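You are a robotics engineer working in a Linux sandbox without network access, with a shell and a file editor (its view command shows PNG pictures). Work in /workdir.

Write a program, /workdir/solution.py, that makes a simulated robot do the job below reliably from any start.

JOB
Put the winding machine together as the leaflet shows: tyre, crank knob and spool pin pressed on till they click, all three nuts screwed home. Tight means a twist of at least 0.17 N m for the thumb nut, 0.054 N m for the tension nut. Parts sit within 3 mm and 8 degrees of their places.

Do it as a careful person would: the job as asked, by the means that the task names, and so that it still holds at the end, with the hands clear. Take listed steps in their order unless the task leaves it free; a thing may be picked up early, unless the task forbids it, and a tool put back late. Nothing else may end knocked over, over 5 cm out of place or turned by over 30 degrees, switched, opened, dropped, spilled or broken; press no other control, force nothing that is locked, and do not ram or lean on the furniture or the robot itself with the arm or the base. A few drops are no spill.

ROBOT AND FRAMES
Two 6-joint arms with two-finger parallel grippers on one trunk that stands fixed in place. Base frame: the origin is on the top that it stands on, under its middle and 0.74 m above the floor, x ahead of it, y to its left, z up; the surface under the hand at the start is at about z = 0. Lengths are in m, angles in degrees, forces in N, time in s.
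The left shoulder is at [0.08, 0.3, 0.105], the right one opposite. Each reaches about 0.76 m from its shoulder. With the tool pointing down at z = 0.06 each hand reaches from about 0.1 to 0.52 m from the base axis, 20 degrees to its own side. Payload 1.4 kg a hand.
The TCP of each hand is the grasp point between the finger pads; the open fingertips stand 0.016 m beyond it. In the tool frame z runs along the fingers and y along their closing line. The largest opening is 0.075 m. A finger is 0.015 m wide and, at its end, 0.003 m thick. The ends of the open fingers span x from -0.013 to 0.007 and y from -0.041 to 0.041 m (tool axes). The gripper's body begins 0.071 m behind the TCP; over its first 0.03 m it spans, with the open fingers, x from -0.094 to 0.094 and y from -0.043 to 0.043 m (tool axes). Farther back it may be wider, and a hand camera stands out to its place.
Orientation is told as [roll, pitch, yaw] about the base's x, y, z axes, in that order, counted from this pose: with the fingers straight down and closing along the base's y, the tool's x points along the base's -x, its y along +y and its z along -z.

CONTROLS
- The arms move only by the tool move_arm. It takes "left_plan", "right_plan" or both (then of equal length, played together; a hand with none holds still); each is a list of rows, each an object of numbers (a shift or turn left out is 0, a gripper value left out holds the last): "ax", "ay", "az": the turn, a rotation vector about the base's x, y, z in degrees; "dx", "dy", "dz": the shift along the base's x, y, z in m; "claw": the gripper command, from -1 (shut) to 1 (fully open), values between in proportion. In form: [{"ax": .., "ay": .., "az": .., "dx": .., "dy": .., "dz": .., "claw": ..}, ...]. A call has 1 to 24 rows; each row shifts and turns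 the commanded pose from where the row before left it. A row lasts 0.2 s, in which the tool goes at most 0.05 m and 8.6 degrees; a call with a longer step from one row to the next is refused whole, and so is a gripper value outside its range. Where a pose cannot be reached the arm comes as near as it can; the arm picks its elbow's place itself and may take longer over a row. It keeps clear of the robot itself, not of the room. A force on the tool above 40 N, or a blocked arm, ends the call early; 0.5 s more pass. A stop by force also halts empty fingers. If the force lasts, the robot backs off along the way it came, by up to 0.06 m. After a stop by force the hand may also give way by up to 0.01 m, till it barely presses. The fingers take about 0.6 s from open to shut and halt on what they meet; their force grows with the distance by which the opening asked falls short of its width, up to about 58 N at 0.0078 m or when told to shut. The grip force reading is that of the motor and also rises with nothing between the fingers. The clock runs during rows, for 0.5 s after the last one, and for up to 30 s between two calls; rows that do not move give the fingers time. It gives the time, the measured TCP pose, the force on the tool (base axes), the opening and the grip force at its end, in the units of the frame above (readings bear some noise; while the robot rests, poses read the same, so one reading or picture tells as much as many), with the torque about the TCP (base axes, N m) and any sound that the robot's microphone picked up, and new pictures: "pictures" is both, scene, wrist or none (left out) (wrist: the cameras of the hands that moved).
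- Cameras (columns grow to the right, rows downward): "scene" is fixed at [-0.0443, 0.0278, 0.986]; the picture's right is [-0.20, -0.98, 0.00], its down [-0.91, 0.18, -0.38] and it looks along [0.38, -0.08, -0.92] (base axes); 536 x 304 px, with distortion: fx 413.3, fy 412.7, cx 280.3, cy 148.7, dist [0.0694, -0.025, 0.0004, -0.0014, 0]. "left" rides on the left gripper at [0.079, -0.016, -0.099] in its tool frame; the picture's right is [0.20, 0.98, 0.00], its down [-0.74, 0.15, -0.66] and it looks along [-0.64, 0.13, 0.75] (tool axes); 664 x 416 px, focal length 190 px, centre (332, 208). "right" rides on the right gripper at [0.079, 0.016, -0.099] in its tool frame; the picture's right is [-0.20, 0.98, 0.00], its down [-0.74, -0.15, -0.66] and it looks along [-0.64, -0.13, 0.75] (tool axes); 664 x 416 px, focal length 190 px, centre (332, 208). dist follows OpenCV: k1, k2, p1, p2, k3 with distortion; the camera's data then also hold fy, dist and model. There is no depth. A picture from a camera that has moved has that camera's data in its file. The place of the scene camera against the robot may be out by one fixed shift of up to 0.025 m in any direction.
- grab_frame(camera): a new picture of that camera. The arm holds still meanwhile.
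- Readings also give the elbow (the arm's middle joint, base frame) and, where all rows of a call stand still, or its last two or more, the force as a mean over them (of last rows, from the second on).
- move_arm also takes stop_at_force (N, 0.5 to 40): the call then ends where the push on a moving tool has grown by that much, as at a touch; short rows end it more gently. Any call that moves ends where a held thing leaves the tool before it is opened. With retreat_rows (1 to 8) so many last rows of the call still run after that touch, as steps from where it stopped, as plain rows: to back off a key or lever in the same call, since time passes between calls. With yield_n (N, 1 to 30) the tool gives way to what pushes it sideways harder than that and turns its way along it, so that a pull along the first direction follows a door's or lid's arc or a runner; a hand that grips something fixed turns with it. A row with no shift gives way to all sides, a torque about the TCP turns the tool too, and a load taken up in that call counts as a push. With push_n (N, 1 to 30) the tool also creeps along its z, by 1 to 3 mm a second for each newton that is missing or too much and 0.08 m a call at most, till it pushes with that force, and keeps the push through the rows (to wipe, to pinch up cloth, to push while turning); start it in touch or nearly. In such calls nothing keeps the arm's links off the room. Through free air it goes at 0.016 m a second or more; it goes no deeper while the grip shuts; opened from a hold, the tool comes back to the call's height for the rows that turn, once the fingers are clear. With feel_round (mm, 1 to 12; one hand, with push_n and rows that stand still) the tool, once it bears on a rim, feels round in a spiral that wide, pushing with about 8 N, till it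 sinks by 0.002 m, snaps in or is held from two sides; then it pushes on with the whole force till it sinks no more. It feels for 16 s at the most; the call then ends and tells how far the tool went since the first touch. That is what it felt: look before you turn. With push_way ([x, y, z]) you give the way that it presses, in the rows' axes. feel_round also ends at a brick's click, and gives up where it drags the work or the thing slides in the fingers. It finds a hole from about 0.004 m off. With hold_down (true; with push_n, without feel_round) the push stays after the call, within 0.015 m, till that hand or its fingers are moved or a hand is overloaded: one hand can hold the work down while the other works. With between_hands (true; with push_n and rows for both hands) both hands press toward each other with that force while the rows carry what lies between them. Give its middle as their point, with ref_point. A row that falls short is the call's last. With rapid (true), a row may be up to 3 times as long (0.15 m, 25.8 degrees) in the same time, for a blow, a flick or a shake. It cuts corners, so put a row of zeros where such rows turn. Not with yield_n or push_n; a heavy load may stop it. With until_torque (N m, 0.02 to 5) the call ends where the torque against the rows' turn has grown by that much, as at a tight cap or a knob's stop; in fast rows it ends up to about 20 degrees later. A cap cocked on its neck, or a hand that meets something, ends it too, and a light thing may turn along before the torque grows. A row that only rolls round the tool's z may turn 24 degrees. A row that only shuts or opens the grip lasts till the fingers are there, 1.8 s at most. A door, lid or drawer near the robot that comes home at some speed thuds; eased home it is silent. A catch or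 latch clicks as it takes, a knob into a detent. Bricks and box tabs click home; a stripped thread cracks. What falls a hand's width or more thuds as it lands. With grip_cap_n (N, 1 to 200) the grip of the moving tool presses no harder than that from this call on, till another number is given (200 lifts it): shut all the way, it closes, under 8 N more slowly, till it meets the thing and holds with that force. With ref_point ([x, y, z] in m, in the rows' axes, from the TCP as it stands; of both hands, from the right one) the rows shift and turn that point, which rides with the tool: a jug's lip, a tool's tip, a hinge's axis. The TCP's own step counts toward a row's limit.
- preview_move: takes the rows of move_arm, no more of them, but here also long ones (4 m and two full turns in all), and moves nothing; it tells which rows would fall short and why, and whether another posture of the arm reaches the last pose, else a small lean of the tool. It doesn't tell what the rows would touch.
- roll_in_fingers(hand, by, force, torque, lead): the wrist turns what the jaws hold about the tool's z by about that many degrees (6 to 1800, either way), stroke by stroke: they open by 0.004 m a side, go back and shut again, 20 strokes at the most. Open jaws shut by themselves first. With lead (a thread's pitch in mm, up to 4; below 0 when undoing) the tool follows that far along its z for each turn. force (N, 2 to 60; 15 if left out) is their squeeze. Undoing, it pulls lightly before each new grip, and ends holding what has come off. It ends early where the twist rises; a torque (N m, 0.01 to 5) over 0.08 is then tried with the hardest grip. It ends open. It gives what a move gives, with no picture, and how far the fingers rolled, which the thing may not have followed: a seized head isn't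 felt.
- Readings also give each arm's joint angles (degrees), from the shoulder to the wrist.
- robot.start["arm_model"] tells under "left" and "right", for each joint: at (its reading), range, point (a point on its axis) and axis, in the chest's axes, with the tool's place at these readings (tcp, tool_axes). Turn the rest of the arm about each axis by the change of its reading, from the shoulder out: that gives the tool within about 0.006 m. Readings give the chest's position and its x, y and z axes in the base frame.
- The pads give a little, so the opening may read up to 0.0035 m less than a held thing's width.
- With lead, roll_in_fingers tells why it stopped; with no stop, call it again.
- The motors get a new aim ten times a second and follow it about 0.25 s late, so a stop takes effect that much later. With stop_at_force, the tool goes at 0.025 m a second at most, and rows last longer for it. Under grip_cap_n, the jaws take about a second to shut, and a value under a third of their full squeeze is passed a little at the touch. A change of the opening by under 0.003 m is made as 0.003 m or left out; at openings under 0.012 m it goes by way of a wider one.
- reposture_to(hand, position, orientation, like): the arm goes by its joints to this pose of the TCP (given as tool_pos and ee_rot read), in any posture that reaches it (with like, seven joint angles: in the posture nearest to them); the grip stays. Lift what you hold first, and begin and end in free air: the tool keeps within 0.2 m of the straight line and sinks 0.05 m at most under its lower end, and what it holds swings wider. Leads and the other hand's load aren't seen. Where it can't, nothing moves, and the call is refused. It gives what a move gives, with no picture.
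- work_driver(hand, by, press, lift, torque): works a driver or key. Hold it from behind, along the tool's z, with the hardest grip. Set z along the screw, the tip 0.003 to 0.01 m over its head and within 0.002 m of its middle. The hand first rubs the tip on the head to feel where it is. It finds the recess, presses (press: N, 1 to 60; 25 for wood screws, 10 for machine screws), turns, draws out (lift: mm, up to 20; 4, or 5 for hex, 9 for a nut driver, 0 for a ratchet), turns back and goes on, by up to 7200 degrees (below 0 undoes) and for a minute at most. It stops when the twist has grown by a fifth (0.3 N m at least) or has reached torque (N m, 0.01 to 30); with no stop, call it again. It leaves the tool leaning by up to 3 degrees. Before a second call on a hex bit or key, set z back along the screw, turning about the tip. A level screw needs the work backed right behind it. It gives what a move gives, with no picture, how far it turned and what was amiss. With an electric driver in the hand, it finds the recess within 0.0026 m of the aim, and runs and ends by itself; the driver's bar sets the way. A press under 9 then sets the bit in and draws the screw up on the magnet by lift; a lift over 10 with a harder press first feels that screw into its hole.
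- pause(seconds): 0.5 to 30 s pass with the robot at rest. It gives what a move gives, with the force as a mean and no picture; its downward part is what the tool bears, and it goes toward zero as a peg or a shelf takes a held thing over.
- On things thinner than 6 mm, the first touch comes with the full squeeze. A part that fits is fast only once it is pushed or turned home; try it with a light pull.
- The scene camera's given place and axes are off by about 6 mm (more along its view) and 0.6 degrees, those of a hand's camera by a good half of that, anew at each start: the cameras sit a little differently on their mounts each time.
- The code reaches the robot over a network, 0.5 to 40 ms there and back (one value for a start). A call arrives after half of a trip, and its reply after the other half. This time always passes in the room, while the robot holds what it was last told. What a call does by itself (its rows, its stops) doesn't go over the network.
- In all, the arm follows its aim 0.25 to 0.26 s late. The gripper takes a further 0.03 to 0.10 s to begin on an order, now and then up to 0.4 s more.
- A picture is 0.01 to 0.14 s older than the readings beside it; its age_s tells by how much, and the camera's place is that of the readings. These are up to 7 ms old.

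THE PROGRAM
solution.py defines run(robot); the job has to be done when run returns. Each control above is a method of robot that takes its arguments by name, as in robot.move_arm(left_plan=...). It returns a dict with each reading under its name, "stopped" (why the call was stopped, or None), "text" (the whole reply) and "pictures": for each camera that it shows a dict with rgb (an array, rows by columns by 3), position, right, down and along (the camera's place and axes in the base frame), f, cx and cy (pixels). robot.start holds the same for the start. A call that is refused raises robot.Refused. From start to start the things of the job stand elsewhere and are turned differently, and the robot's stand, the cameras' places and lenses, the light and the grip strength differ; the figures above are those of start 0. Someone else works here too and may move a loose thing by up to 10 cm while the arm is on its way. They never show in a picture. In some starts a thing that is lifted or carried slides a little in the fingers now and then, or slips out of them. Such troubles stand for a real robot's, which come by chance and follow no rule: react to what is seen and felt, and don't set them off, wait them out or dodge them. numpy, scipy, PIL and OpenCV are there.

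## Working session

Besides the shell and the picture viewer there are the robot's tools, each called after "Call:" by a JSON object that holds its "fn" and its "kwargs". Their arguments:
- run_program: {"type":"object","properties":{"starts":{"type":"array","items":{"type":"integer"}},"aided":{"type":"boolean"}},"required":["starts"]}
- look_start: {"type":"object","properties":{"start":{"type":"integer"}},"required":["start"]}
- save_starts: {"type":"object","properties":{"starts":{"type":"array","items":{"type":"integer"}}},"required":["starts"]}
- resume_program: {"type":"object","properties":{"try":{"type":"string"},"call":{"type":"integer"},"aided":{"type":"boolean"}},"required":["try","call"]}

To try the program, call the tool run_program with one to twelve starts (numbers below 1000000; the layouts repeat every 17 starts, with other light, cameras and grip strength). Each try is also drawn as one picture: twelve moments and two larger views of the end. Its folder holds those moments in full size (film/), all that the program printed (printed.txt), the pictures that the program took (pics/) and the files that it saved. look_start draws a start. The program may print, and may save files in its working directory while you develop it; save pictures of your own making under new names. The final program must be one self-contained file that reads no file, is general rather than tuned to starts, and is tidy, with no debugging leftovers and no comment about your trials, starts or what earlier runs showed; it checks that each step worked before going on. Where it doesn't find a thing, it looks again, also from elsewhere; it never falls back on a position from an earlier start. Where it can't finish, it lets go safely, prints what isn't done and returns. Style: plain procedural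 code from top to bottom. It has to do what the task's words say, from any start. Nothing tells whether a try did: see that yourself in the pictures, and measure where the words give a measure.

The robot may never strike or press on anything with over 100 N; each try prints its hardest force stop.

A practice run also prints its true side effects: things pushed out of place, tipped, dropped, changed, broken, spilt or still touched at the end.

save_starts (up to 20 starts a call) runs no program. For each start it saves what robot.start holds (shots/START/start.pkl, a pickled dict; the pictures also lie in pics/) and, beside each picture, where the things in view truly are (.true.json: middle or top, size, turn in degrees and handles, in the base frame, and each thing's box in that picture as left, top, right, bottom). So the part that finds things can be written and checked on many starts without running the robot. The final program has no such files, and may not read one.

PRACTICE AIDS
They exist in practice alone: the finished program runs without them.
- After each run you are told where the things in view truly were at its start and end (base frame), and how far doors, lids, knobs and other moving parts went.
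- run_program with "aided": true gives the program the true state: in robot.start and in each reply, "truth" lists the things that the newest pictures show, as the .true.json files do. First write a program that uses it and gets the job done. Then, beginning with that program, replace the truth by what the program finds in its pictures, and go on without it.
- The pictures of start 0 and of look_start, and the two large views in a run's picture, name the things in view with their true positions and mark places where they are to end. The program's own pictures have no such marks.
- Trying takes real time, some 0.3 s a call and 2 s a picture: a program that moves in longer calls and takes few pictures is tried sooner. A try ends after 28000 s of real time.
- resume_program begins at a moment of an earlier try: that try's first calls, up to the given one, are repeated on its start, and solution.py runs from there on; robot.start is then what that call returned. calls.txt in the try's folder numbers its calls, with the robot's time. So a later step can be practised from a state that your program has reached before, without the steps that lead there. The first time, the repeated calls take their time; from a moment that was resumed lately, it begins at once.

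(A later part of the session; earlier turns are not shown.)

```bash
cd /workdir; cat src/p4*.py; cat src/p2*.py; cat dev/harness.py
```

```text
JOINTS = [0, 1, 3, 4, 5, 6]
DOWN = np.diag([-1.0, 1, -1])
BACKLASH = np.radians(0.08)
ARM_ERRORS = np.r_[[6 * MM] * 3, np.radians([1] * 3), np.radians([2.5] * 6), [3 * MM] * 3, np.radians([0.3] * 3)]
JOINT_NOISE = np.radians(0.1)
cell = dict(clicks=0)


def tool_reading(reply, hand):
    return frame(reply[hand + '_tool_pos'], Rotation.from_euler('xyz', reply[hand + '_ee_rot'], degrees=True).as_matrix() @ DOWN)


def camera_reading(picture):
    return frame(picture['position'], Rotation.from_matrix(np.c_[picture['right'], picture['down'], picture['along']]).as_matrix())


def new_arm(start, hand):
    model, chest = start['arm_model'][hand], np.array(start['chest position'])
    at = np.radians(model['at'])[JOINTS]
    return dict(hand=hand, side=1 if hand == 'left' else -1, at=at, q=at, slack=np.zeros(6), errors=np.zeros(18),
                limits=np.radians(model['range'])[JOINTS] + np.radians([1, -1]),
                points=np.array(model['point'])[JOINTS] + chest, axes=unit(np.array(model['axis'])[JOINTS]),
                tool=frame(model['tcp'] + chest, Rotation.from_matrix(np.transpose(model['tool_axes'])).as_matrix()),
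                mount=inv(tool_reading(start, hand)) @ camera_reading(start['pictures'][hand]),
                aim=tool_reading(start, hand), load=None, width=start[hand + '_width'],
                covariance=np.diag(ARM_ERRORS ** 2), sightings=[], mount_terms=(np.zeros((6, 6)), np.zeros(6)))


def chain(arm, q, root=np.eye(4)):
    """The tool's pose at these joint angles, with a point on each joint's axis and its direction."""
    T, points, axes = root, [], []
    for point, axis, angle in zip(arm['points'], arm['axes'], q - arm['at']):
        points.append(T[:3, :3] @ point + T[:3, 3])
        axes.append(T[:3, :3] @ axis)
        R = cv2.Rodrigues(angle * axis)[0]
        T = T @ frame(point - R @ point, R)
    return T @ arm['tool'], np.array(points), np.array(axes)


def true_chain(arm, q):
    """The same with the arm's errors as far as they have been learnt."""
    return chain(arm, q + arm['errors'][6:12], nudged(np.eye(4), arm['errors'][:6], arm['points'][0]))


def joints_now(arm):
    return arm['q'] - BACKLASH * arm['slack']


def tool_now(arm):
    return true_chain(arm, joints_now(arm))[0]


def camera_on_tool(arm):
    return nudged(arm['mount'], arm['errors'][12:])


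def solve(arm, T, q, model=true_chain):
    """Joint angles within their limits that put the tool at T, its place before its bearing; and what is left over."""
    weight = np.array([1, 1, 1, 0.03, 0.03, 0.03])
    low, high = arm['limits'].T
    for _ in range(30):
        pose, points, axes = model(arm, q)
        miss, rates = twist_between(pose, T), screws(points, axes, pose[:3, 3]) * weight[:, None]
        free = np.ones(6, bool)
        for _ in range(2):
            step = np.linalg.solve((rates * free).T @ (rates * free) + 1e-7 * np.eye(6), (rates * free).T @ (miss * weight))
            free &= ~((q <= low) & (step < 0) | (q >= high) & (step > 0))
        if abs(step).max() < 1e-4:
            break
        q = np.clip(q + step * min(1, 0.5 / abs(step).max()), low, high)
    return q, miss


def take_readings(reply):
    cell['time'] = reply['time']
    cell['clicks'] += bool(re.search('heard:.*(snap|click)', reply['text']))
    for hand, arm in cell['arms'].items():
        rough = np.radians(reply[hand + '_joint angles'])[JOINTS]
        pose, points, axes = chain(arm, rough)
        weight = np.array([1, 1, 1, 0.06, 0.06, 0.06])
        rates = screws(points, axes, pose[:3, 3]) * weight[:, None]
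        q = rough + np.linalg.solve(rates.T @ rates + 0.06 ** 2 * np.eye(6), rates.T @ (twist_between(pose, tool_reading(reply, hand)) * weight))
        arm['slack'] = np.clip(arm['slack'] + (q - arm['q']) / 0.004, -1, 1)
        arm.update(q=q, reading=tool_reading(reply, hand), width=reply[hand + '_width'], force=np.array(reply[hand + '_force']))
    return reply


def camera_rates(arm, q, about):
    """The camera's pose, and its twists about a point per unit of each of the arm's errors."""
    tool, points, axes = true_chain(arm, q)
    camera = tool @ camera_on_tool(arm)
    root, eye, turned = np.tile(arm['points'][0], (3, 1)), np.tile(camera[:3, 3], (3, 1)), tool[:3, :3]
    return camera, np.c_[np.eye(6)[:, :3], screws(root, np.eye(3), about), screws(points, axes, about),
                         np.r_[turned, 0 * turned], screws(eye, turned.T, about)]


def calibrate():
    """Fits both arms' errors, and the places where the base has stood, to all sightings of the base."""
    arms, places = list(cell['arms'].values()), cell['places']
    size = 36 + 3 * len(places)
    for _ in range(2):
        H = np.diag(np.r_[ARM_ERRORS ** -2, ARM_ERRORS ** -2, np.full(size - 36, 100.0)])
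        b = -np.diag(H) * np.r_[arms[0]['errors'], arms[1]['errors'], np.zeros(size - 36)]
        for k, arm in enumerate(arms):
            mount = slice(18 * k + 12, 18 * k + 18)
            info, seen = arm['mount_terms']
            H[mount, mount] += info
            b[mount] += info @ (seen - arm['errors'][12:])
            for q, index, camera_on_base, info in arm['sightings']:
                base = places[index]
                camera, rates = camera_rates(arm, q, base[:3, 3])
                miss = twist_between(camera, base @ camera_on_base, base[:3, 3])
                axes = np.kron(np.eye(2), base[:3, :3])
                info = axes @ info @ axes.T
                info = np.linalg.solve(np.eye(6) + info @ rates[:, 6:12] @ rates[:, 6:12].T * JOINT_NOISE ** 2, info)
                info = info / (1 + miss @ info @ miss / 40)
                row = np.zeros((6, size))
                row[:, 18 * k:18 * k + 18], row[:, 36 + 3 * index:39 + 3 * index] = rates, -np.eye(6)[:, [0, 1, 5]]
                H, b = H + row.T @ info @ row, b + row.T @ info @ miss
        covariance = np.linalg.inv(H)
        step = covariance @ b
        for k, arm in enumerate(arms):
            own = np.r_[18 * k:18 * k + 18, size - 3:size]
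            arm.update(errors=arm['errors'] + step[18 * k:18 * k + 18], covariance=covariance[np.ix_(own, own)])
        for index, (x, y, yaw) in enumerate(step[36:].reshape(-1, 3)):
            places[index] = nudged(places[index], np.array([x, y, 0, 0, 0, yaw]))


def finger_frames(tool, width):
    return [(FINGERS[side], tool @ frame((0, side * width / 2, 0))) for side in (1, -1)]


def shot_from(arm, picture):
    shot = develop(picture)
    q = joints_now(arm)
    tool = true_chain(arm, q)[0]
    return dict(shot, arm=arm, q=q, tool=tool, pose=tool @ camera_on_tool(arm), hand=finger_frames(tool, arm['width']) + [(PALM, tool)])


def look(arm):
    return shot_from(arm, cell['robot'].grab_frame(camera=arm['hand'])['pictures'][arm['hand']])


def measure_mount(arm, shot):
    """Learns how the camera sits on the hand from the outline of the open fingers."""
    shot = dict(shot, pose=arm['mount'])
    steps = np.arange(-10, 11) * MM
    shifts = np.stack(np.meshgrid(steps, steps, steps), -1).reshape(-1, 3)
    fingers = finger_frames(np.eye(4), arm['width'])
    upper = [(shape(loft((-200, box(-70, 20, -70, 70)), (-42, box(-70, 20, -70, 70)), step=200)), np.eye(4))]
    merit = np.zeros(len(shifts))
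    for body, T in fingers:
        points, _, normal, outline = visible_edges(shot, body, T, upper)
        uv = pixels(shot, points[outline] + shifts[:, None])
        across = sample(shot['gx'], uv).sum(2) * normal[outline, 0] + sample(shot['gy'], uv).sum(2) * normal[outline, 1]
        merit += np.sqrt(abs(across)).sum(1)
    eye = frame(arm['mount'][:3, 3])
    views = [(shot, body, inv(eye) @ T, upper) for body, T in fingers]
    pose, info, found = settle(views, eye, spread_of(3, 0.3), (2, 1.5, 1, 1, 1), frame(shifts[merit.argmax()]) @ eye)
    seen = -twist_between(eye, pose)
    arm['mount_terms'] = (np.linalg.solve(np.eye(6) + info @ spread_of(0.2, 0.2), info), seen)
    arm['errors'][12:] = seen
    return found


def base_spread(shot):
    """How far off the base may appear in a shot, as a covariance."""
    arm = shot['arm']
    rates = camera_rates(arm, shot['q'], cell['places'][-1][:3, 3])[1]
    both = np.c_[rates, -np.eye(6)[:, [0, 1, 5]]]
    return both @ arm['covariance'] @ both.T + rates[:, 6:12] @ rates[:, 6:12].T * JOINT_NOISE ** 2


def sight_base(shot, screens=(), guess=None):
    """Finds the base near where it should be in a shot, and learns from it. Gives its pose in that shot, or None."""
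    base, spread = cell['places'][-1], base_spread(shot)
    screens = shot['hand'] + list(screens)
    doubt = np.sqrt(np.trace(spread[:3, :3]) + 0.01 * np.trace(spread[3:, 3:]))
    guesses = [base if guess is None else guess]
    if doubt > 2 * MM:
        guesses.append(settle([(green_only(shot), DECK_TOP, np.eye(4), screens)], base, 4 * spread, (20, 14, 10, 6, 3, 2), guesses[0])[0])
    fits = [settle([(shot, BASE, np.eye(4), screens)], base, 4 * spread, guess=guess) for guess in guesses]
    pose, info, found = max(fits, key=lambda fit: fit[2])
    shot['found'] = found  #D
    if found < 0.35:
        return None
    axes = np.kron(np.eye(2), pose[:3, :3])
    shot['arm']['sightings'].append((shot['q'], len(cell['places']) - 1, inv(pose) @ shot['pose'], axes.T @ info @ axes / 4))
    return pose
POSTS = dict(first=(-71.9, -22), second=(82, -22), spindle=(-25.5, -22), wheel=(26.1, -22), tension=(-44.9, 38), stub=(55, 42))
DECK = 13
DECK_OUTLINE = box(-101.2, 101.2, -65.4, 65.4)


def post(name, radius, top):
    return lathe([(0, DECK), (radius, DECK), (radius, top - 1.5), (radius - 1, top), (0, top)], POSTS[name])


BASE = shape(loft((2.3, box(-101.3, 101.3, -65.5, 65.5)), (DECK, DECK_OUTLINE), step=3),
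             post('first', 2.9, 53), post('second', 2.9, 53), post('spindle', 2.8, 29.2), post('wheel', 2.8, 29.2), post('stub', 2.8, 21.2),
             lathe([(0, DECK), (7.8, DECK), (7.8, 20.9), (3.4, 20.9), (3.4, 33.3), (2.4, 34.3), (2.4, 43.4), (1.4, 44.6), (0, 44.6)],
                   POSTS['tension']))
DECK_TOP = shape(loft((DECK - 0.1, DECK_OUTLINE), (DECK, DECK_OUTLINE), step=4))
FINGER_SECTIONS = [(-62, -62, 8.2, 3.5, 25), (-46, -45.2, 7.6, 2.3, 19.1), (-13.2, -29, 6.2, 0.3, 6.8),
                   (2.5, -18.2, 5.6, 0.15, 4.4), (16, -6.3, 5.1, 0, 2.3)]
FINGERS = {side: shape(loft(*[(z, [(far, side * 0.57), (near, side * (0.57 + bevel)), (near, side * (0.57 + thick)),
                                   (far, side * (0.57 + thick))][::side])
                              for z, far, near, bevel, thick in FINGER_SECTIONS], step=2)) for side in (1, -1)}
PALM = shape(loft((-200, box(-62, 20, -68, 68)), (-60, box(-62, 20, -68, 68)), step=200))


def turned(*profile):
    return shape(lathe(profile))


def bore(radius, depth, at):
    """The upper rim of a round hole."""
    rim = lathe([(radius, depth), (radius, 0), (radius + 1, 0), (radius + 1, depth)], at)
    return dict(edges=rim['edges'][:1], walls=[], rings=[], hulls=[])


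def square_bore(half, depth):
    """The upper rim of a square hole."""
    rims = np.array(loft((depth - 1, box(-half, half, -half, half)), (depth, box(-half, half, -half, half)))['edges'])
    rim = rims[rims[:, 2] > (depth - 0.1) * MM]
    rim[:, 6:9] *= -1
    return dict(edges=[rim], walls=[], rings=[], hulls=[])


def nut(radius, collar, hole):
    return turned((hole, 0), (collar, 0), (collar, 4.6), (radius, 4.6), (radius, 13.9), (hole, 13.9))


CRANK_HALF = [(-9.8, -5.3), (-8.5, -8.3), (-5.5, -9.6), (31.3, -7.2), (34.4, -5.9), (35.7, -2.9)]
CRANK_OUTLINE = CRANK_HALF + [(x, -y) for x, y in CRANK_HALF[::-1]]
CRANK_THROW = 27.9
BAR_HOLES = dict(first=(-76.9, 3.2), spindle=(-30.6, 6.35), wheel=(21, 9.35), second=(76.9, 3.2))
BODIES = {
    'spindle': turned((0, 0.2), (10.9, 0.2), (10.9, 1.7), (7.95, 1.7), (7.95, 12.5), (5.95, 14.9), (5.95, 31.6), (2.55, 31.6),
                      (2.55, 44.8), (1.55, 46), (0, 46)),
    'tyre': turned((8.05, 1.2), (12.85, 1.2), (12.85, 8.6), (8.05, 8.6)),
    'wheel': shape(lathe([(0, 0.3), (37.7, 0.3), (37.7, 11.4), (31.8, 11.4), (31.8, 5.3), (11.7, 5.3), (8.85, 8.7), (8.85, 35.6), (0, 35.6)]),
                   loft((35.6, box(-4.5, 4.5, -4.5, 4.5)), (44.5, box(-4.5, 4.5, -4.5, 4.5)), (46, box(-3.5, 3.5, -3.5, 3.5)))),
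    'spacer': turned((3.2, 0.5), (7.65, 0.5), (7.65, 19.5), (3.2, 19.5)),
    'bar': shape(loft((0.25, box(-90.9, 90.9, -15, 15)), (7.8, box(-90.9, 90.9, -15, 15)), step=2.5),
                 *[bore(radius, 7.8, (x, 0)) for x, radius in BAR_HOLES.values()]),
    'thumb nut': nut(11.75, 8.4, 2.9),
    'disc': turned((4.5, 0), (10.7, 0), (13, 3), (10.7, 6), (4.5, 6), (3.6, 5), (3.6, 1)),
    'tension nut': nut(10.6, 7.3, 2.5),
    'crank': shape(loft((0.2, CRANK_OUTLINE), (8.9, CRANK_OUTLINE)), square_bore(4.55, 8.9),
                   lathe([(0, 8.9), (3, 8.9), (3, 17.8), (2, 19), (0, 19)], (CRANK_THROW, 0))),
    'knob': turned((3.9, 0.4), (6.5, 0.4), (6.8, 5.6), (8.35, 14), (8.2, 23), (5.7, 27.4), (0, 27.4), (0, 10), (3.9, 10)),
    'spool pin': turned((3.6, 0.2), (9.9, 0.2), (9.9, 11.7), (2.95, 11.7), (2.95, 54), (1.45, 57), (0, 57), (0, 9), (3.6, 9)),
    'bobbin': turned((3.1, 0.3), (10, 0.3), (10, 1), (4.35, 1), (4.35, 11), (10, 11), (10, 11.7), (3.1, 11.7)),
    'spool': turned((4, 0.7), (13.9, 0.7), (13.9, 3.2), (13.1, 3.2), (13.1, 39.9), (13.9, 39.9), (13.9, 42.4), (4, 42.4)),
}
ARM_FOOT = turned((0, 0), (25, 0), (25, 62), (0, 62))
TRAY_FLOOR, TRAY_RIM = 6, 13
TRAYS = [shape(loft((0, box(-120, 120, -half, half)), (TRAY_FLOOR, box(-120, 120, -half, half)), step=400),
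               *[loft((0, side), (TRAY_RIM, side), step=4)
                 for side in (box(-120, -115, -half, half), box(115, 120, -half, half),
                              box(-120, 120, -half, 5 - half), box(-120, 120, half - 5, half))]) for half in (100, 115)]
DARK, METAL = ((-0.9, 0.06, 0.06), (0.35, 0.13, 0.14)), ((0, 0.09, 0.15), (1.2, 0.15, 0.24))
WHITE = (0.28, 0.04, 0.08), (0.3, 0.1, 0.11)
COLOURS = {'spindle': METAL, 'tyre': DARK, 'wheel': ((-0.5, 0.85, 0.06), (0.5, 0.3, 0.2)), 'spacer': DARK, 'bar': WHITE,
           'thumb nut': ((-0.15, 0.22, 0.95), (0.7, 0.18, 0.4)), 'disc': METAL, 'tension nut': DARK, 'crank': DARK,
           'knob': ((0.12, 0.19, 0.31), (0.35, 0.12, 0.12)), 'spool pin': WHITE, 'bobbin': METAL,
           'spool': ((0, 0.45, 0.25), (0.7, 0.4, 0.3))}
import os; os.environ['OMP_NUM_THREADS']=os.environ['OPENBLAS_NUM_THREADS']='1'
import builtins,pickle,time,numpy as np,cv2,traceback,sys
cv2.setNumThreads(1)
np.set_printoptions(precision=1,suppress=True,linewidth=200)
H=dict(n=0,calls=0,truth={},time=0)
def log(*a):
    with open('log.txt','a') as f: builtins.print(*a,file=f)
def note_truth(r):
    T={}
    for t in r.get('truth') or []: T.setdefault(t['name'],[]).append(t)
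    for k,v in T.items():
        old=[o for o in H['truth'].get(k,[]) if len(v)==1 and k in('spacer','thumb nut','tension disc') and np.linalg.norm(np.subtract(o['centre'],v[0]['centre']))>0.012]
        H['truth'][k]=v+old[:1]
    if T: H['last']=T
class Proxy:
    def __init__(s,robot): s.r=robot; s.Refused=robot.Refused; s.start=robot.start; note_truth(s.start)
    def __getattr__(s,name):
        f=getattr(s.r,name)
        def call(**kw):
            r=f(**kw)
            if name=='preview_move': return r
            H['calls']+=1; note_truth(r)
            if name=='grab_frame': return r
            if 'time' not in r: log('  #%d'%H['calls'],name,r['text'][:300]); return r
            H['time']=r['time']
            hs=[h for h in('left','right') if h+'_plan' in kw or kw.get('hand')==h] or ['left','right']
            opt={k:v for k,v in kw.items() if not k.endswith('_plan') and k!='hand'}
            ex=[l for l in r['text'].split('\n') if l and not l.startswith(('time','left_','right_','chest','left joints','right joints','pictures','truth','truly'))]
            for h in hs:
                rows=kw.get(h+'_plan',[]); d=np.array([[w.get(k,0) for k in('dx','dy','dz')] for w in rows]).reshape(-1,3).sum(0)*1e3
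                cl=[(w['claw']+1)*37.5 for w in rows if 'claw' in w]
                log('  #%d t%.1f %s %s n%d d%s%s %s-> p%s F%s T%s w%.1f g%.0f'%(H['calls'],r['time'],h[0],name if name!='move_arm' else '',len(rows),d,' c%.0f'%cl[-1] if cl else '',opt or '',np.array(r[h+'_tool_pos'])*1e3,np.array(r[h+'_force']).round().astype(int),r[h+'_ft_torque'],r[h+'_width']*1e3,r[h+'_gripper_force']),r['stopped'] or '',' | '.join(ex)[:500])
            return r
        return call
def hook(core):
    "save every shot's picture and pose"
    core.print=log; orig=core.shot_from
    def shot_from(arm,picture):
        sh=orig(arm,picture); sh['n']=H['n']; os.makedirs('sh',exist_ok=True)
        cv2.imwrite('sh/%03d.png'%H['n'],picture['rgb'][...,::-1])
        pickle.dump(dict(hand=arm['hand'],q=sh['q'],tool=sh['tool'],pose=sh['pose'],width=arm['width'],truth=H.get('last'),base=list(core.cell.get('places',[])),call=H['calls'],time=H['time']),open('sh/%03d.pkl'%H['n'],'wb'))
        log('  shot %d %s'%(H['n'],arm['hand'][0])); H['n']+=1
        return sh
    core.shot_from=shot_from
def load_shot(core,d,n):
    m=pickle.load(open('%s/sh/%03d.pkl'%(d,n),'rb')); rgb=cv2.imread('%s/sh/%03d.png'%(d,n))[...,::-1].copy()
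    return dict(core.develop(dict(rgb=rgb,f=190.5,cx=332,cy=208)),**{**m,'hand':core.finger_frames(m['tool'],m['width'])+[(core.PALM,m['tool'])]},side=m['hand'],n=n)
def which(start):
    for s in range(17):
        d=pickle.load(open('/workdir/shots/%d/start.pkl'%s,'rb'))
        if np.allclose(d['left_tool_pos']+d['right_tool_pos'],list(start['left_tool_pos'])+list(start['right_tool_pos']),atol=4e-4): return s
def preload(core,robot,s):
    "offline calibration of a start; gives truth->own frame"
    arms,places,Tb=pickle.load(open('/workdir/tmp/cal%d.pkl'%s,'rb'))
    core.cell.update(robot=robot,arms=arms,places=places); core.take_readings(robot.start)
    for a in arms.values(): a['sightings']=a['sightings'][::2]
    H['M']=places[0]@core.inv(Tb); H['core']=core
def true(name,k=0):
    t=H['truth'][name][k]; return H['core'].carry(H['M'],np.array(t['centre']))
def rel(name):
    "truth of things in the base's frame"
    c=H['core']; b=H['truth']['winding machine base'][0]; Tb=c.frame(np.r_[b['centre'][:2],0],c.turn(c.Z,b['yaw']))
    return [(c.carry(c.inv(Tb),np.array(t['centre']))*1e3,'yaw',(t['yaw']-b['yaw']+180)%360-180,'tilt',t['tilt'],t['foot_top_z']) for t in H['last'].get(name,[])]
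def preload2(core,robot,s):
    "start-up calibration saved by runs 013-015"
    import glob
    arms,places,truth=pickle.load(open(sorted(glob.glob('/workdir/runs/01[345]_start%d'%s))[-1]+'/cell.pkl','rb'))
    core.cell.update(robot=robot,arms=arms,places=places); core.take_readings(robot.start)
    for a in arms.values(): a['aim']=a['reading']
    b=truth['winding machine base'][0]; H['truth']={**truth,**H['truth']}
    H['M']=places[0]@core.inv(core.frame(np.r_[b['centre'][:2],0],core.turn(core.Z,b['yaw']))); H['core']=core
def watchdog(seconds):
    import signal,threading
    def die():
        log('WATCHDOG'); 
        for f in sys._current_frames().values(): log(''.join(traceback.format_stack(f)[-6:]))
        os._exit(3)
    t=threading.Timer(seconds,die); t.daemon=True; t.start()
TN={'spindle':'winder spindle','tyre':'rubber tyre','wheel':'drive wheel','bar':'bearing bar','disc':'tension disc','crank':'crank arm','knob':'crank knob','bobbin':'steel bobbin','spool':'winder spool'}
def check(name,onbase=False):
    c=H.get('core'); L=(H.get('last') or {}).get(TN.get(name,name),[]); b=H['truth'].get('winding machine base')
    if not L or not b or c is None or not c.cell['places']: return 'true?'
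    Tb=c.frame(np.r_[b[0]['centre'][:2],0],c.turn(c.Z,b[0]['yaw']))
    if onbase: return 'true '+' '.join('%s y%d t%d z%s'%((c.carry(c.inv(Tb),np.array(t['centre']))*1e3)[:2].round(),(t['yaw']-b[0]['yaw']+180)%360-180,t['tilt'],[round(z*1e3) for z in t['foot_top_z']]) for t in L)
    if 'M' not in H: H['M']=c.cell['places'][-1]@c.inv(Tb)
    return 'true '+' '.join('%s t%d'%((c.carry(H['M'],np.array(t['centre']))*1e3).round(),t['tilt']) for t in L)
def attach(core,seconds):
    watchdog(seconds); hook(core); core.check=check; H['core']=core; core.over_tighten=lambda *a: None; t0=time.time()
    import resource
    core.clock=lambda: 'sim %.0f real %.0f cpu %.0f rss %.0f'%(H['time'],time.time()-t0,time.process_time(),resource.getrusage(0).ru_maxrss/1e3)
def prestock(core,robot,s):
    "calibration and survey results saved earlier"
    preload2(core,robot,s); c=core; res=pickle.load(open('/workdir/tmp/scan%d.pkl'%s,'rb')); c.cell.update(trays=[res[h][0] for h in res],stands=[],things=[])
    for h,(tr,th) in res.items():
        A=c.cell['arms'][h]; A['load']=None; names=list(c.PARTS[h])
        for t in th: c.cell['things'].append(c.new_thing(t['name'],A,t['pose'])); names.remove(t['name'])
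        c.cell['things']+=[c.new_thing(n,A,None) for n in names]
def save(core,name='cell'):
    pickle.dump({k:v for k,v in core.cell.items() if k not in('robot','reply','options')},open(name+'.pkl','wb'))
```

```bash
cd /workdir; cat tmp/sum.sh; for s in 0 1 2 4 6 9 10 11 14 15 16; do echo "== $s"; awk '/===== spool pin/,/===== bobbin/' runs/025_start$s/log.txt | grep -E "^TRY|first push|PRESS|pushed to|HELD|SEEN|base found" | cut -c1-130 | head -24; done | head -190
```

```text
#!/bin/bash
# usage: sum.sh run from to
grep -v "^  #\|^  shot\|roll tip\|base found\|^learn\|^  miss" runs/$1/log.txt | awk -v a="$2" -v b="$3" '$0~a{f=1} b!=""&&$0~b{f=0} f' | sed -e "s/array(//g; s/np.float64//g; s/'//g; s/previews: //; s/opening: /op/; s/hover: /hv/; s/direct: /d/; s/  */ /g" | sed -E 's/([0-9]\.[0-9]{2})[0-9]+/\1/g' | cut -c1-${4:-190}
== 0
  HELD merit 0.71 found 0.73 [25.5 -0.5  3.4] axis [-56.6   0.1]
  HELD merit 0.45 found 0.65 [-20.9  -0.1  24.9] axis [47.2 -0. ]
  HELD merit 0.43 found 0.62 [-0.1 -0.4 15.6] axis [ 0.8 -0.5]
  HELD merit 0.55 found 0.62 [-0.5 -0.6 16.6] axis [ 0.7 -0. ]
  base found 0.82 [ 0.5 -0.3  2.  -0.1 -0.   0. ]
TRY spool pin (0, 0) start [ 0.1 -0.4 -0.3  0.1 -0.1 -0.1]
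  first push to 5.2
  PRESS 22 -2.3609977335960277 1
  pushed to -2.4 (want < 3.5 of 7.6) [-0.4  0.  -2.4 -1.4 -0.9 -0.1]
  base found 0.85 [0.2 0.6 0.8 0.1 0.1 0. ]
SEEN spool pin merit 0.67 [ 0.4 -0.4 -0.8] true?
== 1
  HELD merit 0.41 found 0.53 [20.7 -1.2 -0.2] axis [-54.    0.1]
  HELD merit 0.40 found 0.50 [23.3 -1.3  9. ] axis [-57.3   0.2]
  HELD merit 0.19 found 0.54 [-18.2  -1.4  23.5] axis [47.3 -0.4]
  HELD merit 0.29 found 0.44 [-4.5 -1.1 16. ] axis [-0.6 -0.2]
  HELD merit 0.47 found 0.60 [-3.3 -1.5 20.6] axis [ 0.4 -0.1]
  base found 0.83 [1.4 0.6 1.3 0.1 0.3 0.3]
TRY spool pin (0, 0) start [ 0.1  0.1 -0.6  0.1 -0.2 -0. ]
  first push to 5.2
  PRESS 22 2.8184189371094797 0
  PRESS 30 0.4882336143991403 0
  pushed to 0.5 (want < 3.5 of 7.6) [-1.   3.1  0.4 -1.7 -0.9  0. ]
  PRESS 5 -9.981474636644883 0
  base found 0.83 [1.1 1.3 0.7 0.3 0.5 0.3]
SEEN spool pin merit 0.02 [-0.4  0.8  9.6] true?
  base found 0.83 [ 0.7  1.8 -0.8  0.3  0.4  0. ]
SEEN spool pin merit -0.02 [-0.8  0.8 -2.8] true?
  base found 0.82 [ 3.   0.3  0.5 -0.   0.2  0.1]
SEEN spool pin merit 0.06 [-0.8  0.8 -2.8] true?
  HELD merit 0.37 found 0.50 [-23.   -1.2  27.7] axis [39.9  0.3]
  HELD merit 0.23 found 0.46 [-3.1 -1.4 16.3] axis [-0.4 -0.3]
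  HELD merit 0.61 found 0.75 [-1.5 -1.8 20.7] axis [-0.9  0.1]
  base found 0.81 [ 1.  -0.2  1.3  0.1  0.3 -0.2]
TRY spool pin (0, 0) start [ 0.3 -0.1 -0.1  0.1  0.2  0. ]
  first push to 2.5
== 2
  HELD merit 0.42 found 0.59 [-25.3   0.2  20.7] axis [52.4 -0.2]
  HELD merit 0.48 found 0.61 [-20.6   0.1  24. ] axis [47.3  0.1]
  HELD merit 0.51 found 0.61 [-0.5  0.4 15.7] axis [-0.6  0.7]
  HELD merit 0.50 found 0.72 [-0.8  0.1 16.2] axis [ 1.2 -0.3]
  base found 0.76 [ 1.2 -0.3 -0.3 -0.2 -0.2 -0.4]
TRY spool pin (0, 0) start [ 0.2 -0.7 -0.3 -0.   0.1  0.1]
  first push to 8.6
  PRESS 22 6.81972342721661 0
  PRESS 30 2.5715927613861687 0
  pushed to 2.6 (want < 3.5 of 7.6) [-1.  -0.5  2.6 -1.9  0.1  0.2]
  PRESS 5 -13.672490370029456 0
  base found 0.74 [ 0.1 -0.1 -1.1  0.1 -0.1 -0.3]
SEEN spool pin merit 0.05 [-0.8  0.8 12.8] true [74. 91.] y-53 t113 z[-10, 36]
  base found 0.76 [ 0.3  0.2 -0.8  0.3 -0.4 -0.2]
SEEN spool pin merit 0.02 [ 0.8 -0.8  0.8] true [74. 91.] y-53 t113 z[-10, 36]
  base found 0.76 [-0.3  1.5  0.4  0.1 -0.3 -0.3]
SEEN spool pin merit 0.03 [ 0.8 -0.8  0.8] true [74. 91.] y-53 t113 z[-10, 36]
  HELD merit 0.64 found 0.74 [24.8  0.2 -0.2] axis [-53.9  -0.1]
  HELD merit 0.56 found 0.69 [27.1 -0.1  4.5] axis [-56.7  -0. ]
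  HELD merit 0.61 found 0.72 [25.7 -0.1  3.9] axis [-56.7   0.2]
== 4
  HELD merit 0.30 found 0.40 [-22.2  -0.7  22.9] axis [53.  -0.2]
  HELD merit 0.43 found 0.60 [-25.8  -0.1  21.6] axis [54.2 -0.3]
  HELD merit 0.33 found 0.55 [-22.2  -0.1  27.3] axis [47.2 -0.4]
  HELD merit 0.46 found 0.67 [-1.  -0.7 16.6] axis [ 1.3 -0.4]
  HELD merit 0.56 found 0.65 [-1.6 -0.4 17.7] axis [ 0.7 -0.1]
  base found 0.76 [-0.2 -1.   0.6 -0.1  0.2 -0.2]
TRY spool pin (0, 0) start [-0.6  0.5  1.1  0.1 -0.1  0. ]
  first push to 5.0
  PRESS 22 -2.714278455666248 1
  pushed to -2.7 (want < 3.5 of 7.6) [-0.4 -0.1 -2.8 -1.3 -0.9 -0. ]
  base found 0.77 [-0.5 -0.4 -0.8  0.   0.3 -0.3]
SEEN spool pin merit 0.68 [0.  0.4 0. ] true?
== 6
  HELD merit 0.68 found 0.70 [26.1 -0.5  4.5] axis [-56.3   0.1]
  HELD merit 0.48 found 0.64 [-19.3  -0.2  24.5] axis [46.6 -0.5]
  HELD merit 0.59 found 0.70 [-0.4 -0.9 16.7] axis [0.3 0.4]
  HELD merit 0.61 found 0.62 [-0.9 -0.8 17.6] axis [1.9 1. ]
  base found 0.70 [ 2.4 -3.5  2.2  0.1  0.1 -0.1]
TRY spool pin (0, 0) start [ 0.6  0.4 -1.4  0.1  0.2  0.1]
  first push to 5.0
  PRESS 22 -3.6197803249383256 1
  pushed to -3.6 (want < 3.5 of 7.6) [-1.7 -0.  -3.6 -2.1  0.2  0.1]
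  base found 0.73 [-2.2 -0.1  1.8  0.2  0.1 -0.2]
SEEN spool pin merit 0.68 [ 0.   0.8 -0.8] true?
== 9
  HELD merit 0.56 found 0.73 [-20.4   0.3  24.2] axis [47.4 -0.2]
  HELD merit 0.61 found 0.71 [-0.1 -0.1 16.2] axis [0.3 0.2]
  HELD merit 0.63 found 0.75 [-0.4 -0.2 16.8] axis [-0.2  0.4]
  base found 0.85 [-0.3 -0.6  1.8  0.1 -0.   0. ]
TRY spool pin (0, 0) start [-0.4  0.5  0.6 -0.3 -0.1 -0.1]
  first push to 6.0
  PRESS 22 4.15103379985326 0
  PRESS 30 1.4369987123226593 0
  pushed to 1.4 (want < 3.5 of 7.6) [-1.8  3.7  1.4 -1.3 -1.7 -0. ]
  PRESS 5 -14.362182454874707 0
  base found 0.86 [-0.1 -0.2  0.9  0.2  0.1 -0.1]
SEEN spool pin merit 0.03 [ 0.   0.8 10. ] true?
  base found 0.82 [0.5 0.2 0.9 0.1 0.1 0.1]
SEEN spool pin merit -0.01 [ 0.   0.8 -2. ] true?
  base found 0.80 [ 0.8 -1.5  0.6 -0.  -0.1  0. ]
SEEN spool pin merit 0.05 [-0.8  0.8 -2.8] true?
  HELD merit 0.70 found 0.79 [25.3 -0.2  6. ] axis [-56.6   0. ]
  HELD merit 0.49 found 0.67 [-19.9   0.   23.8] axis [46.7 -0.2]
  HELD merit 0.51 found 0.65 [-0. -0. 16.] axis [1.  0.2]
  HELD merit 0.54 found 0.67 [-0.5 -0.2 16.9] axis [0.7 0.4]
  base found 0.86 [-0.6 -0.4  1.8  0.3  0.1  0. ]
TRY spool pin (0, 0) start [-0.2  0.6 -0.1  0.1 -0.   0.2]
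  first push to 6.7
  PRESS 22 4.99316633549856 0
== 10
  HELD merit 0.54 found 0.59 [22.  -0.2 -1.2] axis [-49.5   0.6]
  HELD merit 0.55 found 0.66 [-20.5   0.4  24.9] axis [46.9 -0.5]
  HELD merit 0.42 found 0.60 [ 0.1 -0.5 17.4] axis [ 1.1 -0.2]
  HELD merit 0.57 found 0.67 [-0.2 -0.3 18.3] axis [0.2 0. ]
  base found 0.81 [ 1.4  0.   0.2 -0.1 -0.3 -0.2]
TRY spool pin (0, 0) start [-0.1 -0.1 -0.8  0.2  0.  -0.1]
  first push to 7.5
  PRESS 22 5.558446321067636 0
  PRESS 30 1.3688882401241969 0
  pushed to 1.4 (want < 3.5 of 7.6) [ 0.5 -0.8  1.3 -2.2 -1.1 -0. ]
  PRESS 5 -7.500263694447032 0
  base found 0.80 [ 0.6 -0.1 -0.9  0.1  0.3  0.1]
SEEN spool pin merit 0.08 [-0.4 -0.8 -2.8] true?
  base found 0.88 [ 0.6  1.8 -0.1 -0.2  0.1  0.2]
SEEN spool pin merit 0.08 [-0.4 -0.8 10.4] true?
  base found 0.84 [ 0.1 -0.1  0.7 -0.5 -0.   0. ]
SEEN spool pin merit 0.10 [-0.8  0.8 -2.8] true?
  HELD merit 0.41 found 0.57 [ 0.5 -0.4 17.2] axis [ 0.2 -0.1]
  HELD merit 0.48 found 0.63 [-0.5 -0.3 17.3] axis [ 1.3 -0.3]
  base found 0.82 [ 1.  -0.  -0.1 -0.1  0.  -0.1]
TRY spool pin (0, 0) start [-0.4  0.5  0.2  0.1 -0.1  0.4]
  first push to 7.9
  PRESS 22 0.22673023438818904 1
  pushed to 0.2 (want < 3.5 of 7.6) [-0.6 -1.2  0.2 -1.8 -0.2  0.1]
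== 11
  HELD merit 0.64 found 0.74 [26.5  0.2  5.4] axis [-56.7   0.1]
  HELD merit 0.47 found 0.62 [-21.2   0.2  24.7] axis [46.9 -0. ]
  HELD merit 0.52 found 0.60 [-0.2  0.3 16.7] axis [-0.7  0.8]
  HELD merit 0.52 found 0.58 [-0.3  0.6 17.1] axis [-1.6  1.6]
  base found 0.84 [ 2.6 -1.6  0.6 -0.1  0.   0.3]
TRY spool pin (0, 0) start [-0.1 -0.2 -0.9  0.3 -0.2 -0.3]
  first push to 8.7
  PRESS 22 7.058758925910616 0
  PRESS 30 3.3381058599740494 0
  pushed to 3.3 (want < 3.5 of 7.6) [-0.7 -0.1  3.3 -1.1 -0.9 -0.2]
  PRESS 5 -13.558367773884761 0
  base found 0.79 [-1.2  0.4 -0.5 -0.1  0.2 -0.3]
SEEN spool pin merit 0.07 [ 0.8 -0.4 -0.8] true?
  base found 0.78 [-1.6  0.4  0.4 -0.2 -0.2 -0.2]
SEEN spool pin merit 0.02 [ 0.8 -0.8  7.2] true?
  base found 0.77 [-1.6 -0.1  1.  -0.3  0.3 -0.2]
SEEN spool pin merit 0.04 [-0.8  0.4 12.4] true?
  HELD merit 0.55 found 0.64 [28.1  0.5 10.5] axis [-57.2  -0.1]
  HELD merit 0.43 found 0.62 [-20.6   0.3  24.2] axis [47.3 -0. ]
  HELD merit 0.55 found 0.65 [-1.   0.1 16.8] axis [1.3 0.2]
  HELD merit 0.50 found 0.61 [-1.1  0.3 17.4] axis [0.8 1.2]
  base found 0.85 [-1.1 -0.2  0.3  0.1 -0.1 -0.3]
TRY spool pin (0, 0) start [-0.2  0.1 -0.1  0.1 -0.  -0. ]
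  first push to 5.8
== 14
  HELD merit 0.63 found 0.74 [-19.1  -0.5  25.1] axis [43.7 -0.4]
  HELD merit 0.60 found 0.70 [25.  -0.2 13.4] axis [-56.5  -0.3]
  HELD merit 0.52 found 0.62 [26.1 -0.4  3.2] axis [-56.6   0.3]
  HELD merit 0.48 found 0.65 [-21.    0.1  24.6] axis [47.3 -0.4]
  HELD merit 0.58 found 0.72 [ 0.4 -0.9 17.5] axis [1.8 0.1]
  HELD merit 0.51 found 0.66 [ 0.9 -0.6 16.8] axis [ 2.2 -0.4]
  base found 0.77 [ 1.1 -1.2  1.4 -0.3 -0.2 -0.2]
TRY spool pin (0, 0) start [-0.1 -0.2 -0.6 -0.2  0.4 -0. ]
  first push to 7.6
  PRESS 22 -0.7654336701291303 1
  pushed to -0.8 (want < 3.5 of 7.6) [-2.9 -1.6 -0.9 -2.2  0.9 -0.1]
  base found 0.79 [-0.2 -1.1  0.3 -0.1 -0.1 -0.3]
SEEN spool pin merit 0.65 [ 0.   0.8 -1.2] true [56. 42.] y-149 t1 z[14, 72]
== 15
  HELD merit 0.51 found 0.68 [-25.2  -1.2  22.6] axis [51.4 -0.4]
  HELD merit 0.47 found 0.82 [-2.1 -1.3 17.3] axis [-2.3 -0.2]
  HELD merit 0.51 found 0.68 [-1.9 -1.5 17.2] axis [-2.4 -0.8]
  base found 0.62 [ 4.  -2.5  4.   0.5  0.5 -0. ]
TRY spool pin (0, 0) start [ 0.7 -0.3  0.1  0.  -0.  -0. ]
  first push to 4.1
  PRESS 22 -4.204179878960983 1
  pushed to -4.2 (want < 3.5 of 7.6) [-1.4 -1.6 -4.3 -1.8 -0.1 -0. ]
  base found 0.73 [-1.5  0.6  3.4  0.8  0.6  0.1]
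SEEN spool pin merit 0.43 [ 0.8  0.8 -1.6] true [54. 42.] y-40 t3 z[14, 73]
== 16
  HELD merit 0.72 found 0.81 [25.8  0.2  3.1] axis [-56.7   0.1]
  HELD merit 0.72 found 0.80 [25.7  0.1  2.9] axis [-56.6  -0.1]
  HELD merit 0.73 found 0.80 [25.1  0.1  3.8] axis [-56.6   0.1]
  HELD merit 0.54 found 0.67 [17.6 -0.1 29.2] axis [-45.8   0.5]
  HELD merit 0.55 found 0.63 [ 0.9  0.  16.8] axis [1.2 0.1]
  HELD merit 0.58 found 0.75 [ 1.2 -0.1 16.3] axis [ 1.6 -0.1]
```

```bash
cd /workdir; nproc; free -g | head -2; awk '/===== thumb nut/{n++} n==1' runs/025_start4/log.txt | grep -v "roll tip\|  shot" | sed -e "s/array(//g; s/np.float64//g; s/'//g; s/  */ /g; s/push_way: \[[^]]*\]//" | cut -c1-200 | sed -n '12,62p'; grep -n "DRAG\|SLID" runs/025_start4/log.txt runs/025_start14/log.txt runs/025_start2/log.txt | cut -c1-200
```

```text
2
               total        used        free      shared  buff/cache   available
Mem:               3           0           3           0           0           3
 #332 t401.1 r n2 d[ 1.3 -0.1 21.6] -> p[ 311.6 -232.3 45.6] F[ 2 0 -3] T[0.0, -0.06, 0.02] w23.9 g24 
 HELD merit 0.55 found 0.71 [-1.4 0.4 19.2] axis [-2.3 0. ]
 #334 t404.3 r n13 d[-34. 319.2 33.4] -> p[278.1 85.5 76.7] F[ 6 10 2] T[-0.08, 0.0, -0.04] w23.9 g23 
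 #335 t405.0 r n1 d[-1.2 1.1 -5.7] -> p[276.4 85.8 76.1] F[2 4 3] T[-0.04, 0.05, -0.05] w23.9 g23 
 #336 t405.9 r n1 d[ 0.5 1. -4.6] -> p[276.4 85.9 76. ] F[5 9 5] T[-0.09, 0.1, -0.07] w23.9 g23 
 HELD merit 0.51 found 0.63 [-1.6 0.2 19.8] axis [-3.3 -0.1]
 base found 0.72 [-2.4 -2.9 8.3 -0.2 0.7 -0.3]
 #338 t406.7 r n1 d[-1.6 -2.5 2.5] -> p[276. 85.6 76. ] F[3 3 4] T[-0.07, 0.07, -0.01] w23.9 g23 
 #339 t407.4 r n1 d[-1.2 -2.3 2.5] -> p[274.3 82.6 74.1] F[1 2 1] T[-0.01, 0.04, -0.03] w23.9 g24 
 #340 t408.1 r n1 d[0.5 0.7 4.4] -> p[275.4 83.3 77.1] F[-1 -3 -1] T[-0.04, 0.08, 0.06] w23.9 g23 
 #341 t408.8 r n1 d[-0.5 0.2 2.1] -> p[275.7 83.8 78.7] F[1 3 1] T[0.0, 0.02, 0.0] w23.9 g24 
 #342 t409.5 r n1 d[-0.7 -0.1 0.4] -> p[275.4 83.8 78.6] F[ 0 1 -1] T[0.01, 0.02, 0.01] w23.9 g24 
TRY thumb nut (0, 0) start [ 0.6 0.2 -0.5 0. -0.2 0.1]
 #343 t411.9 r n9 d[0. 0. 0.] {push_n: 5, }-> p[275.4 82.7 70.9] F[2 3 3] T[-0.06, 0.02, 0.01] w23.9 g23 
 first push to 6.7
 #344 t414.8 r n12 d[0. 0. 0.] {push_n: 6, }-> p[274.8 82.7 70.1] F[2 2 8] T[0.02, 0.05, 0.01] w23.9 g23 
 pushed to 5.8 (want < 7.5 of 11.4) [ 0.6 0.4 5.6 2.2 -1.5 0.1]
 #345 t415.5 r n1 d[0.1 0.4 6.7] -> p[275. 82.5 70.3] F[-4 -6 3] T[0.15, -0.02, -0.01] w23.9 g23 
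 #346 t416.2 r n1 d[0. 0.2 2.5] -> p[274.7 82.7 70.5] F[-2 -5 2] T[0.13, -0.01, -0.01] w23.9 g23 
 #347 t418.5 r n5 d[0. 0. 0.] {until_torque: 0.07}-> p[273.4 84.7 71.1] F[4 4 7] T[-0.15, -0.09, 0.06] w24.1 g25 
 #348 t419.2 r n1 d[0.1 0.3 5.6] -> p[273.5 84.7 71. ] F[-1 -4 2] T[0.1, -0.08, 0.01] w24.1 g24 
 #349 t421.3 r n1 d[0. 0. 0.] c32 -> p[273. 84.9 71.9] F[-1 -1 0] T[-0.01, -0.02, -0.02] w32.2 g0 
 #350 t424.1 r n11 d[0. 0. 0.] c32 -> p[276.5 84.1 62.4] F[4 7 1] T[-0.01, 0.06, -0.07] w32.2 g0 
 #351 t424.9 r n1 d[-4.1 2. 3.5] -> p[271.6 84.6 69. ] F[-3 -7 -2] T[0.04, -0.04, 0.03] w32.2 g0 
 #352 t425.6 r n1 d[ 0.3 1.6 -3.2] -> p[271.6 85.2 66.1] F[-1 -1 0] T[-0.03, -0.03, 0.01] w32.2 g0 
 #353 t427.1 r n1 d[0. 0. 0.] c0 {grip_cap_n: 12}-> p[272.6 88.5 65.9] F[0 2 1] T[-0.15, 0.12, 0.0] w23.9 g13 
 #354 t430.6 r n9 d[0. 0. 0.] {until_torque: 0.07}-> p[274.5 84.5 66.8] F[-2 -6 -1] T[0.06, -0.18, 0.08] w23.8 g12 
 #355 t433.2 r n10 d[0. 0. 0.] c32 -> p[271.9 85.4 61. ] F[ 0 -5 -2] T[0.02, -0.05, -0.02] w31.9 g0 
 #356 t433.9 r n1 d[0.1 0.9 5.3] -> p[271.6 86.8 67. ] F[2 8 1] T[-0.11, 0.02, 0.06] w31.9 g0 
 #357 t435.2 r n1 d[0. 0. 0.] c0 {grip_cap_n: 12}-> p[271.5 88.5 67.5] F[1 3 0] T[-0.11, 0.06, -0.01] w24.5 g8 
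 #358 t438.8 r n9 d[0. 0. 0.] {until_torque: 0.07}-> p[274.8 84.1 69. ] F[5 6 3] T[-0.17, -0.01, 0.04] w24.5 g8 
 #359 t441.5 r n10 d[0. 0. 0.] c32 -> p[271.9 86.7 67.4] F[2 4 1] T[-0.05, -0.01, -0.04] w31.5 g0 
 #360 t442.6 r n1 d[0. 0. 0.] c0 {grip_cap_n: 12}-> p[271.8 88.7 68.3] F[2 2 1] T[0.06, 0.02, -0.02] w24.1 g8 
 #361 t446.1 r n9 d[0. 0. 0.] {until_torque: 0.07}-> p[274.9 84.1 70.2] F[5 5 3] T[-0.08, -0.07, 0.1] w23.9 g7 
 #362 t448.8 r n10 d[0. 0. 0.] c32 -> p[271.2 87.3 67.3] F[1 4 1] T[-0.08, 0.0, -0.05] w32.0 g0 
 #363 t450.1 r n1 d[0. 0. 0.] c0 {grip_cap_n: 12}-> p[271.7 88.6 67.5] F[2 2 0] T[-0.05, 0.04, 0.05] w24.5 g7 
 #364 t453.7 r n9 d[0. 0. 0.] {until_torque: 0.07}-> p[274.8 84.1 69.3] F[3 2 1] T[-0.13, 0.0, 0.06] w24.5 g7 
 #365 t456.3 r n10 d[0. 0. 0.] c32 -> p[272. 86.1 67.7] F[3 8 2] T[-0.04, 0.02, 0.01] w31.5 g0 
 #366 t457.4 r n1 d[0. 0. 0.] c0 {grip_cap_n: 12}-> p[272.2 88.5 67.5] F[ 0 -1 -1] T[0.07, 0.02, -0.02] w24.3 g9 
 #367 t460.9 r n9 d[0. 0. 0.] {until_torque: 0.07}-> p[275.6 83.4 69.1] F[6 6 2] T[-0.12, -0.02, 0.07] w23.6 g13 
 #368 t463.6 r n10 d[0. 0. 0.] c32 -> p[272.7 86.7 67.2] F[4 8 2] T[-0.07, 0.02, -0.06] w31.7 g0 
 #369 t464.9 r n1 d[0. 0. 0.] c0 {grip_cap_n: 12}-> p[272.1 88.5 66.7] F[0 1 1] T[0.05, 0.0, 0.0] w24.5 g9 
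 #370 t468.1 r n9 d[0. 0. 0.] {until_torque: 0.07}-> p[275. 84.2 68.6] F[4 4 3] T[-0.05, -0.1, 0.06] w24.5 g9 
 #371 t470.6 r n10 d[0. 0. 0.] c32 -> p[272.1 86.7 67.1] F[1 2 1] T[0.02, 0.01, -0.06] w31.3 g0 
 #372 t471.9 r n1 d[0. 0. 0.] c0 {grip_cap_n: 12}-> p[272.2 88.3 66.9] F[2 2 1] T[-0.1, 0.07, 0.0] w24.1 g12 
 #373 t475.4 r n9 d[0. 0. 0.] {until_torque: 0.07}-> p[274.7 83.9 68.8] F[1 0 1] T[0.01, -0.11, 0.06] w23.9 g12 
 #374 t477.9 r n10 d[0. 0. 0.] c32 -> p[271.2 87.4 66.8] F[ 1 -2 0] T[0.02, 0.03, -0.02] w31.9 g0 
 #375 t479.2 r n1 d[0. 0. 0.] c0 {grip_cap_n: 12}-> p[271.8 88.7 66.9] F[1 1 0] T[0.0, 0.03, 0.01] w24.3 g13 
 #376 t482.7 r n9 d[0. 0. 0.] {until_torque: 0.07}-> p[274.6 84.3 68.3] F[3 3 2] T[-0.09, -0.05, 0.01] w24.1 g11 
 #377 t485.4 r n10 d[0. 0. 0.] c32 -> p[272. 87.1 67.6] F[-1 -3 -1] T[0.02, -0.06, -0.09] w31.1 g0 
 #378 t486.6 r n1 d[0. 0. 0.] c0 {grip_cap_n: 12}-> p[272.3 88.4 67.9] F[0 2 0] T[-0.08, 0.07, 0.0] w24.3 g12 
runs/025_start4/log.txt:143:DRAG (-71.9, -22) [-165.  -60.    0.] [-166.   -56.7    0.     0.     0.    -2.6] spare -146.34863688561583 -0.1120049121711153 21.12747179917948
runs/025_start4/log.txt:160:SLID [ 17.4 -25.1   0.    0.    0.   21. ] -3.3232104524197337
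runs/025_start14/log.txt:143:DRAG (82, -22) [-60.  30.   0.] [-53.6  36.5   0.    0.    0.   -6.1] spare -85.67728176831608 -32.370713008312066 14.246983634612048
runs/025_start14/log.txt:158:SLID [ 2.9  2.1  0.   0.   0.  -3.5] -32.216094533074504
runs/025_start2/log.txt:143:DRAG (-25.5, -22) [-165.  -30.    0.] [-151.5  -20.4    0.     0.     0.    28.3] spare -145.04931729825643 -44.862212406363454 15.803776409528334
runs/025_start2/log.txt:160:SLID [ 2.9 10.3  0.   0.   0.  22.8] -31.84728573648815
runs/025_start2/log.txt:167:DRAG (-25.5, -22) [-30. -15.   0.] [-29.4 -12.7   0.    0.    0.    4.1] spare -30.900099859606065 -8.665586039166339 19.430695895080994
runs/025_start2/log.txt:182:SLID [2.5 5.3 0.  0.  0.  9.4] -2.823219017990597
runs/025_start2/log.txt:189:DRAG (26.1, -22) [-15. -15.   0.] [-13.1 -14.8   0.    0.    0.   -3.1] spare -2.776348172594978 9.607761188428876 17.005163441401184
runs/025_start2/log.txt:205:SLID [ 6.4  3.4  0.   0.   0.  -3.1] 1.6650262554125383
runs/025_start2/log.txt:212:DRAG (82, -22) [-15. -15.   0.] [ -7.  -11.5   0.    0.    0.   -5.9] spare 1.9855748517766947 7.434323657989072 16.268085496801074
runs/025_start2/log.txt:226:SLID [5.6 1.6 0.  0.  0.  0.6] 5.87943269328739
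```

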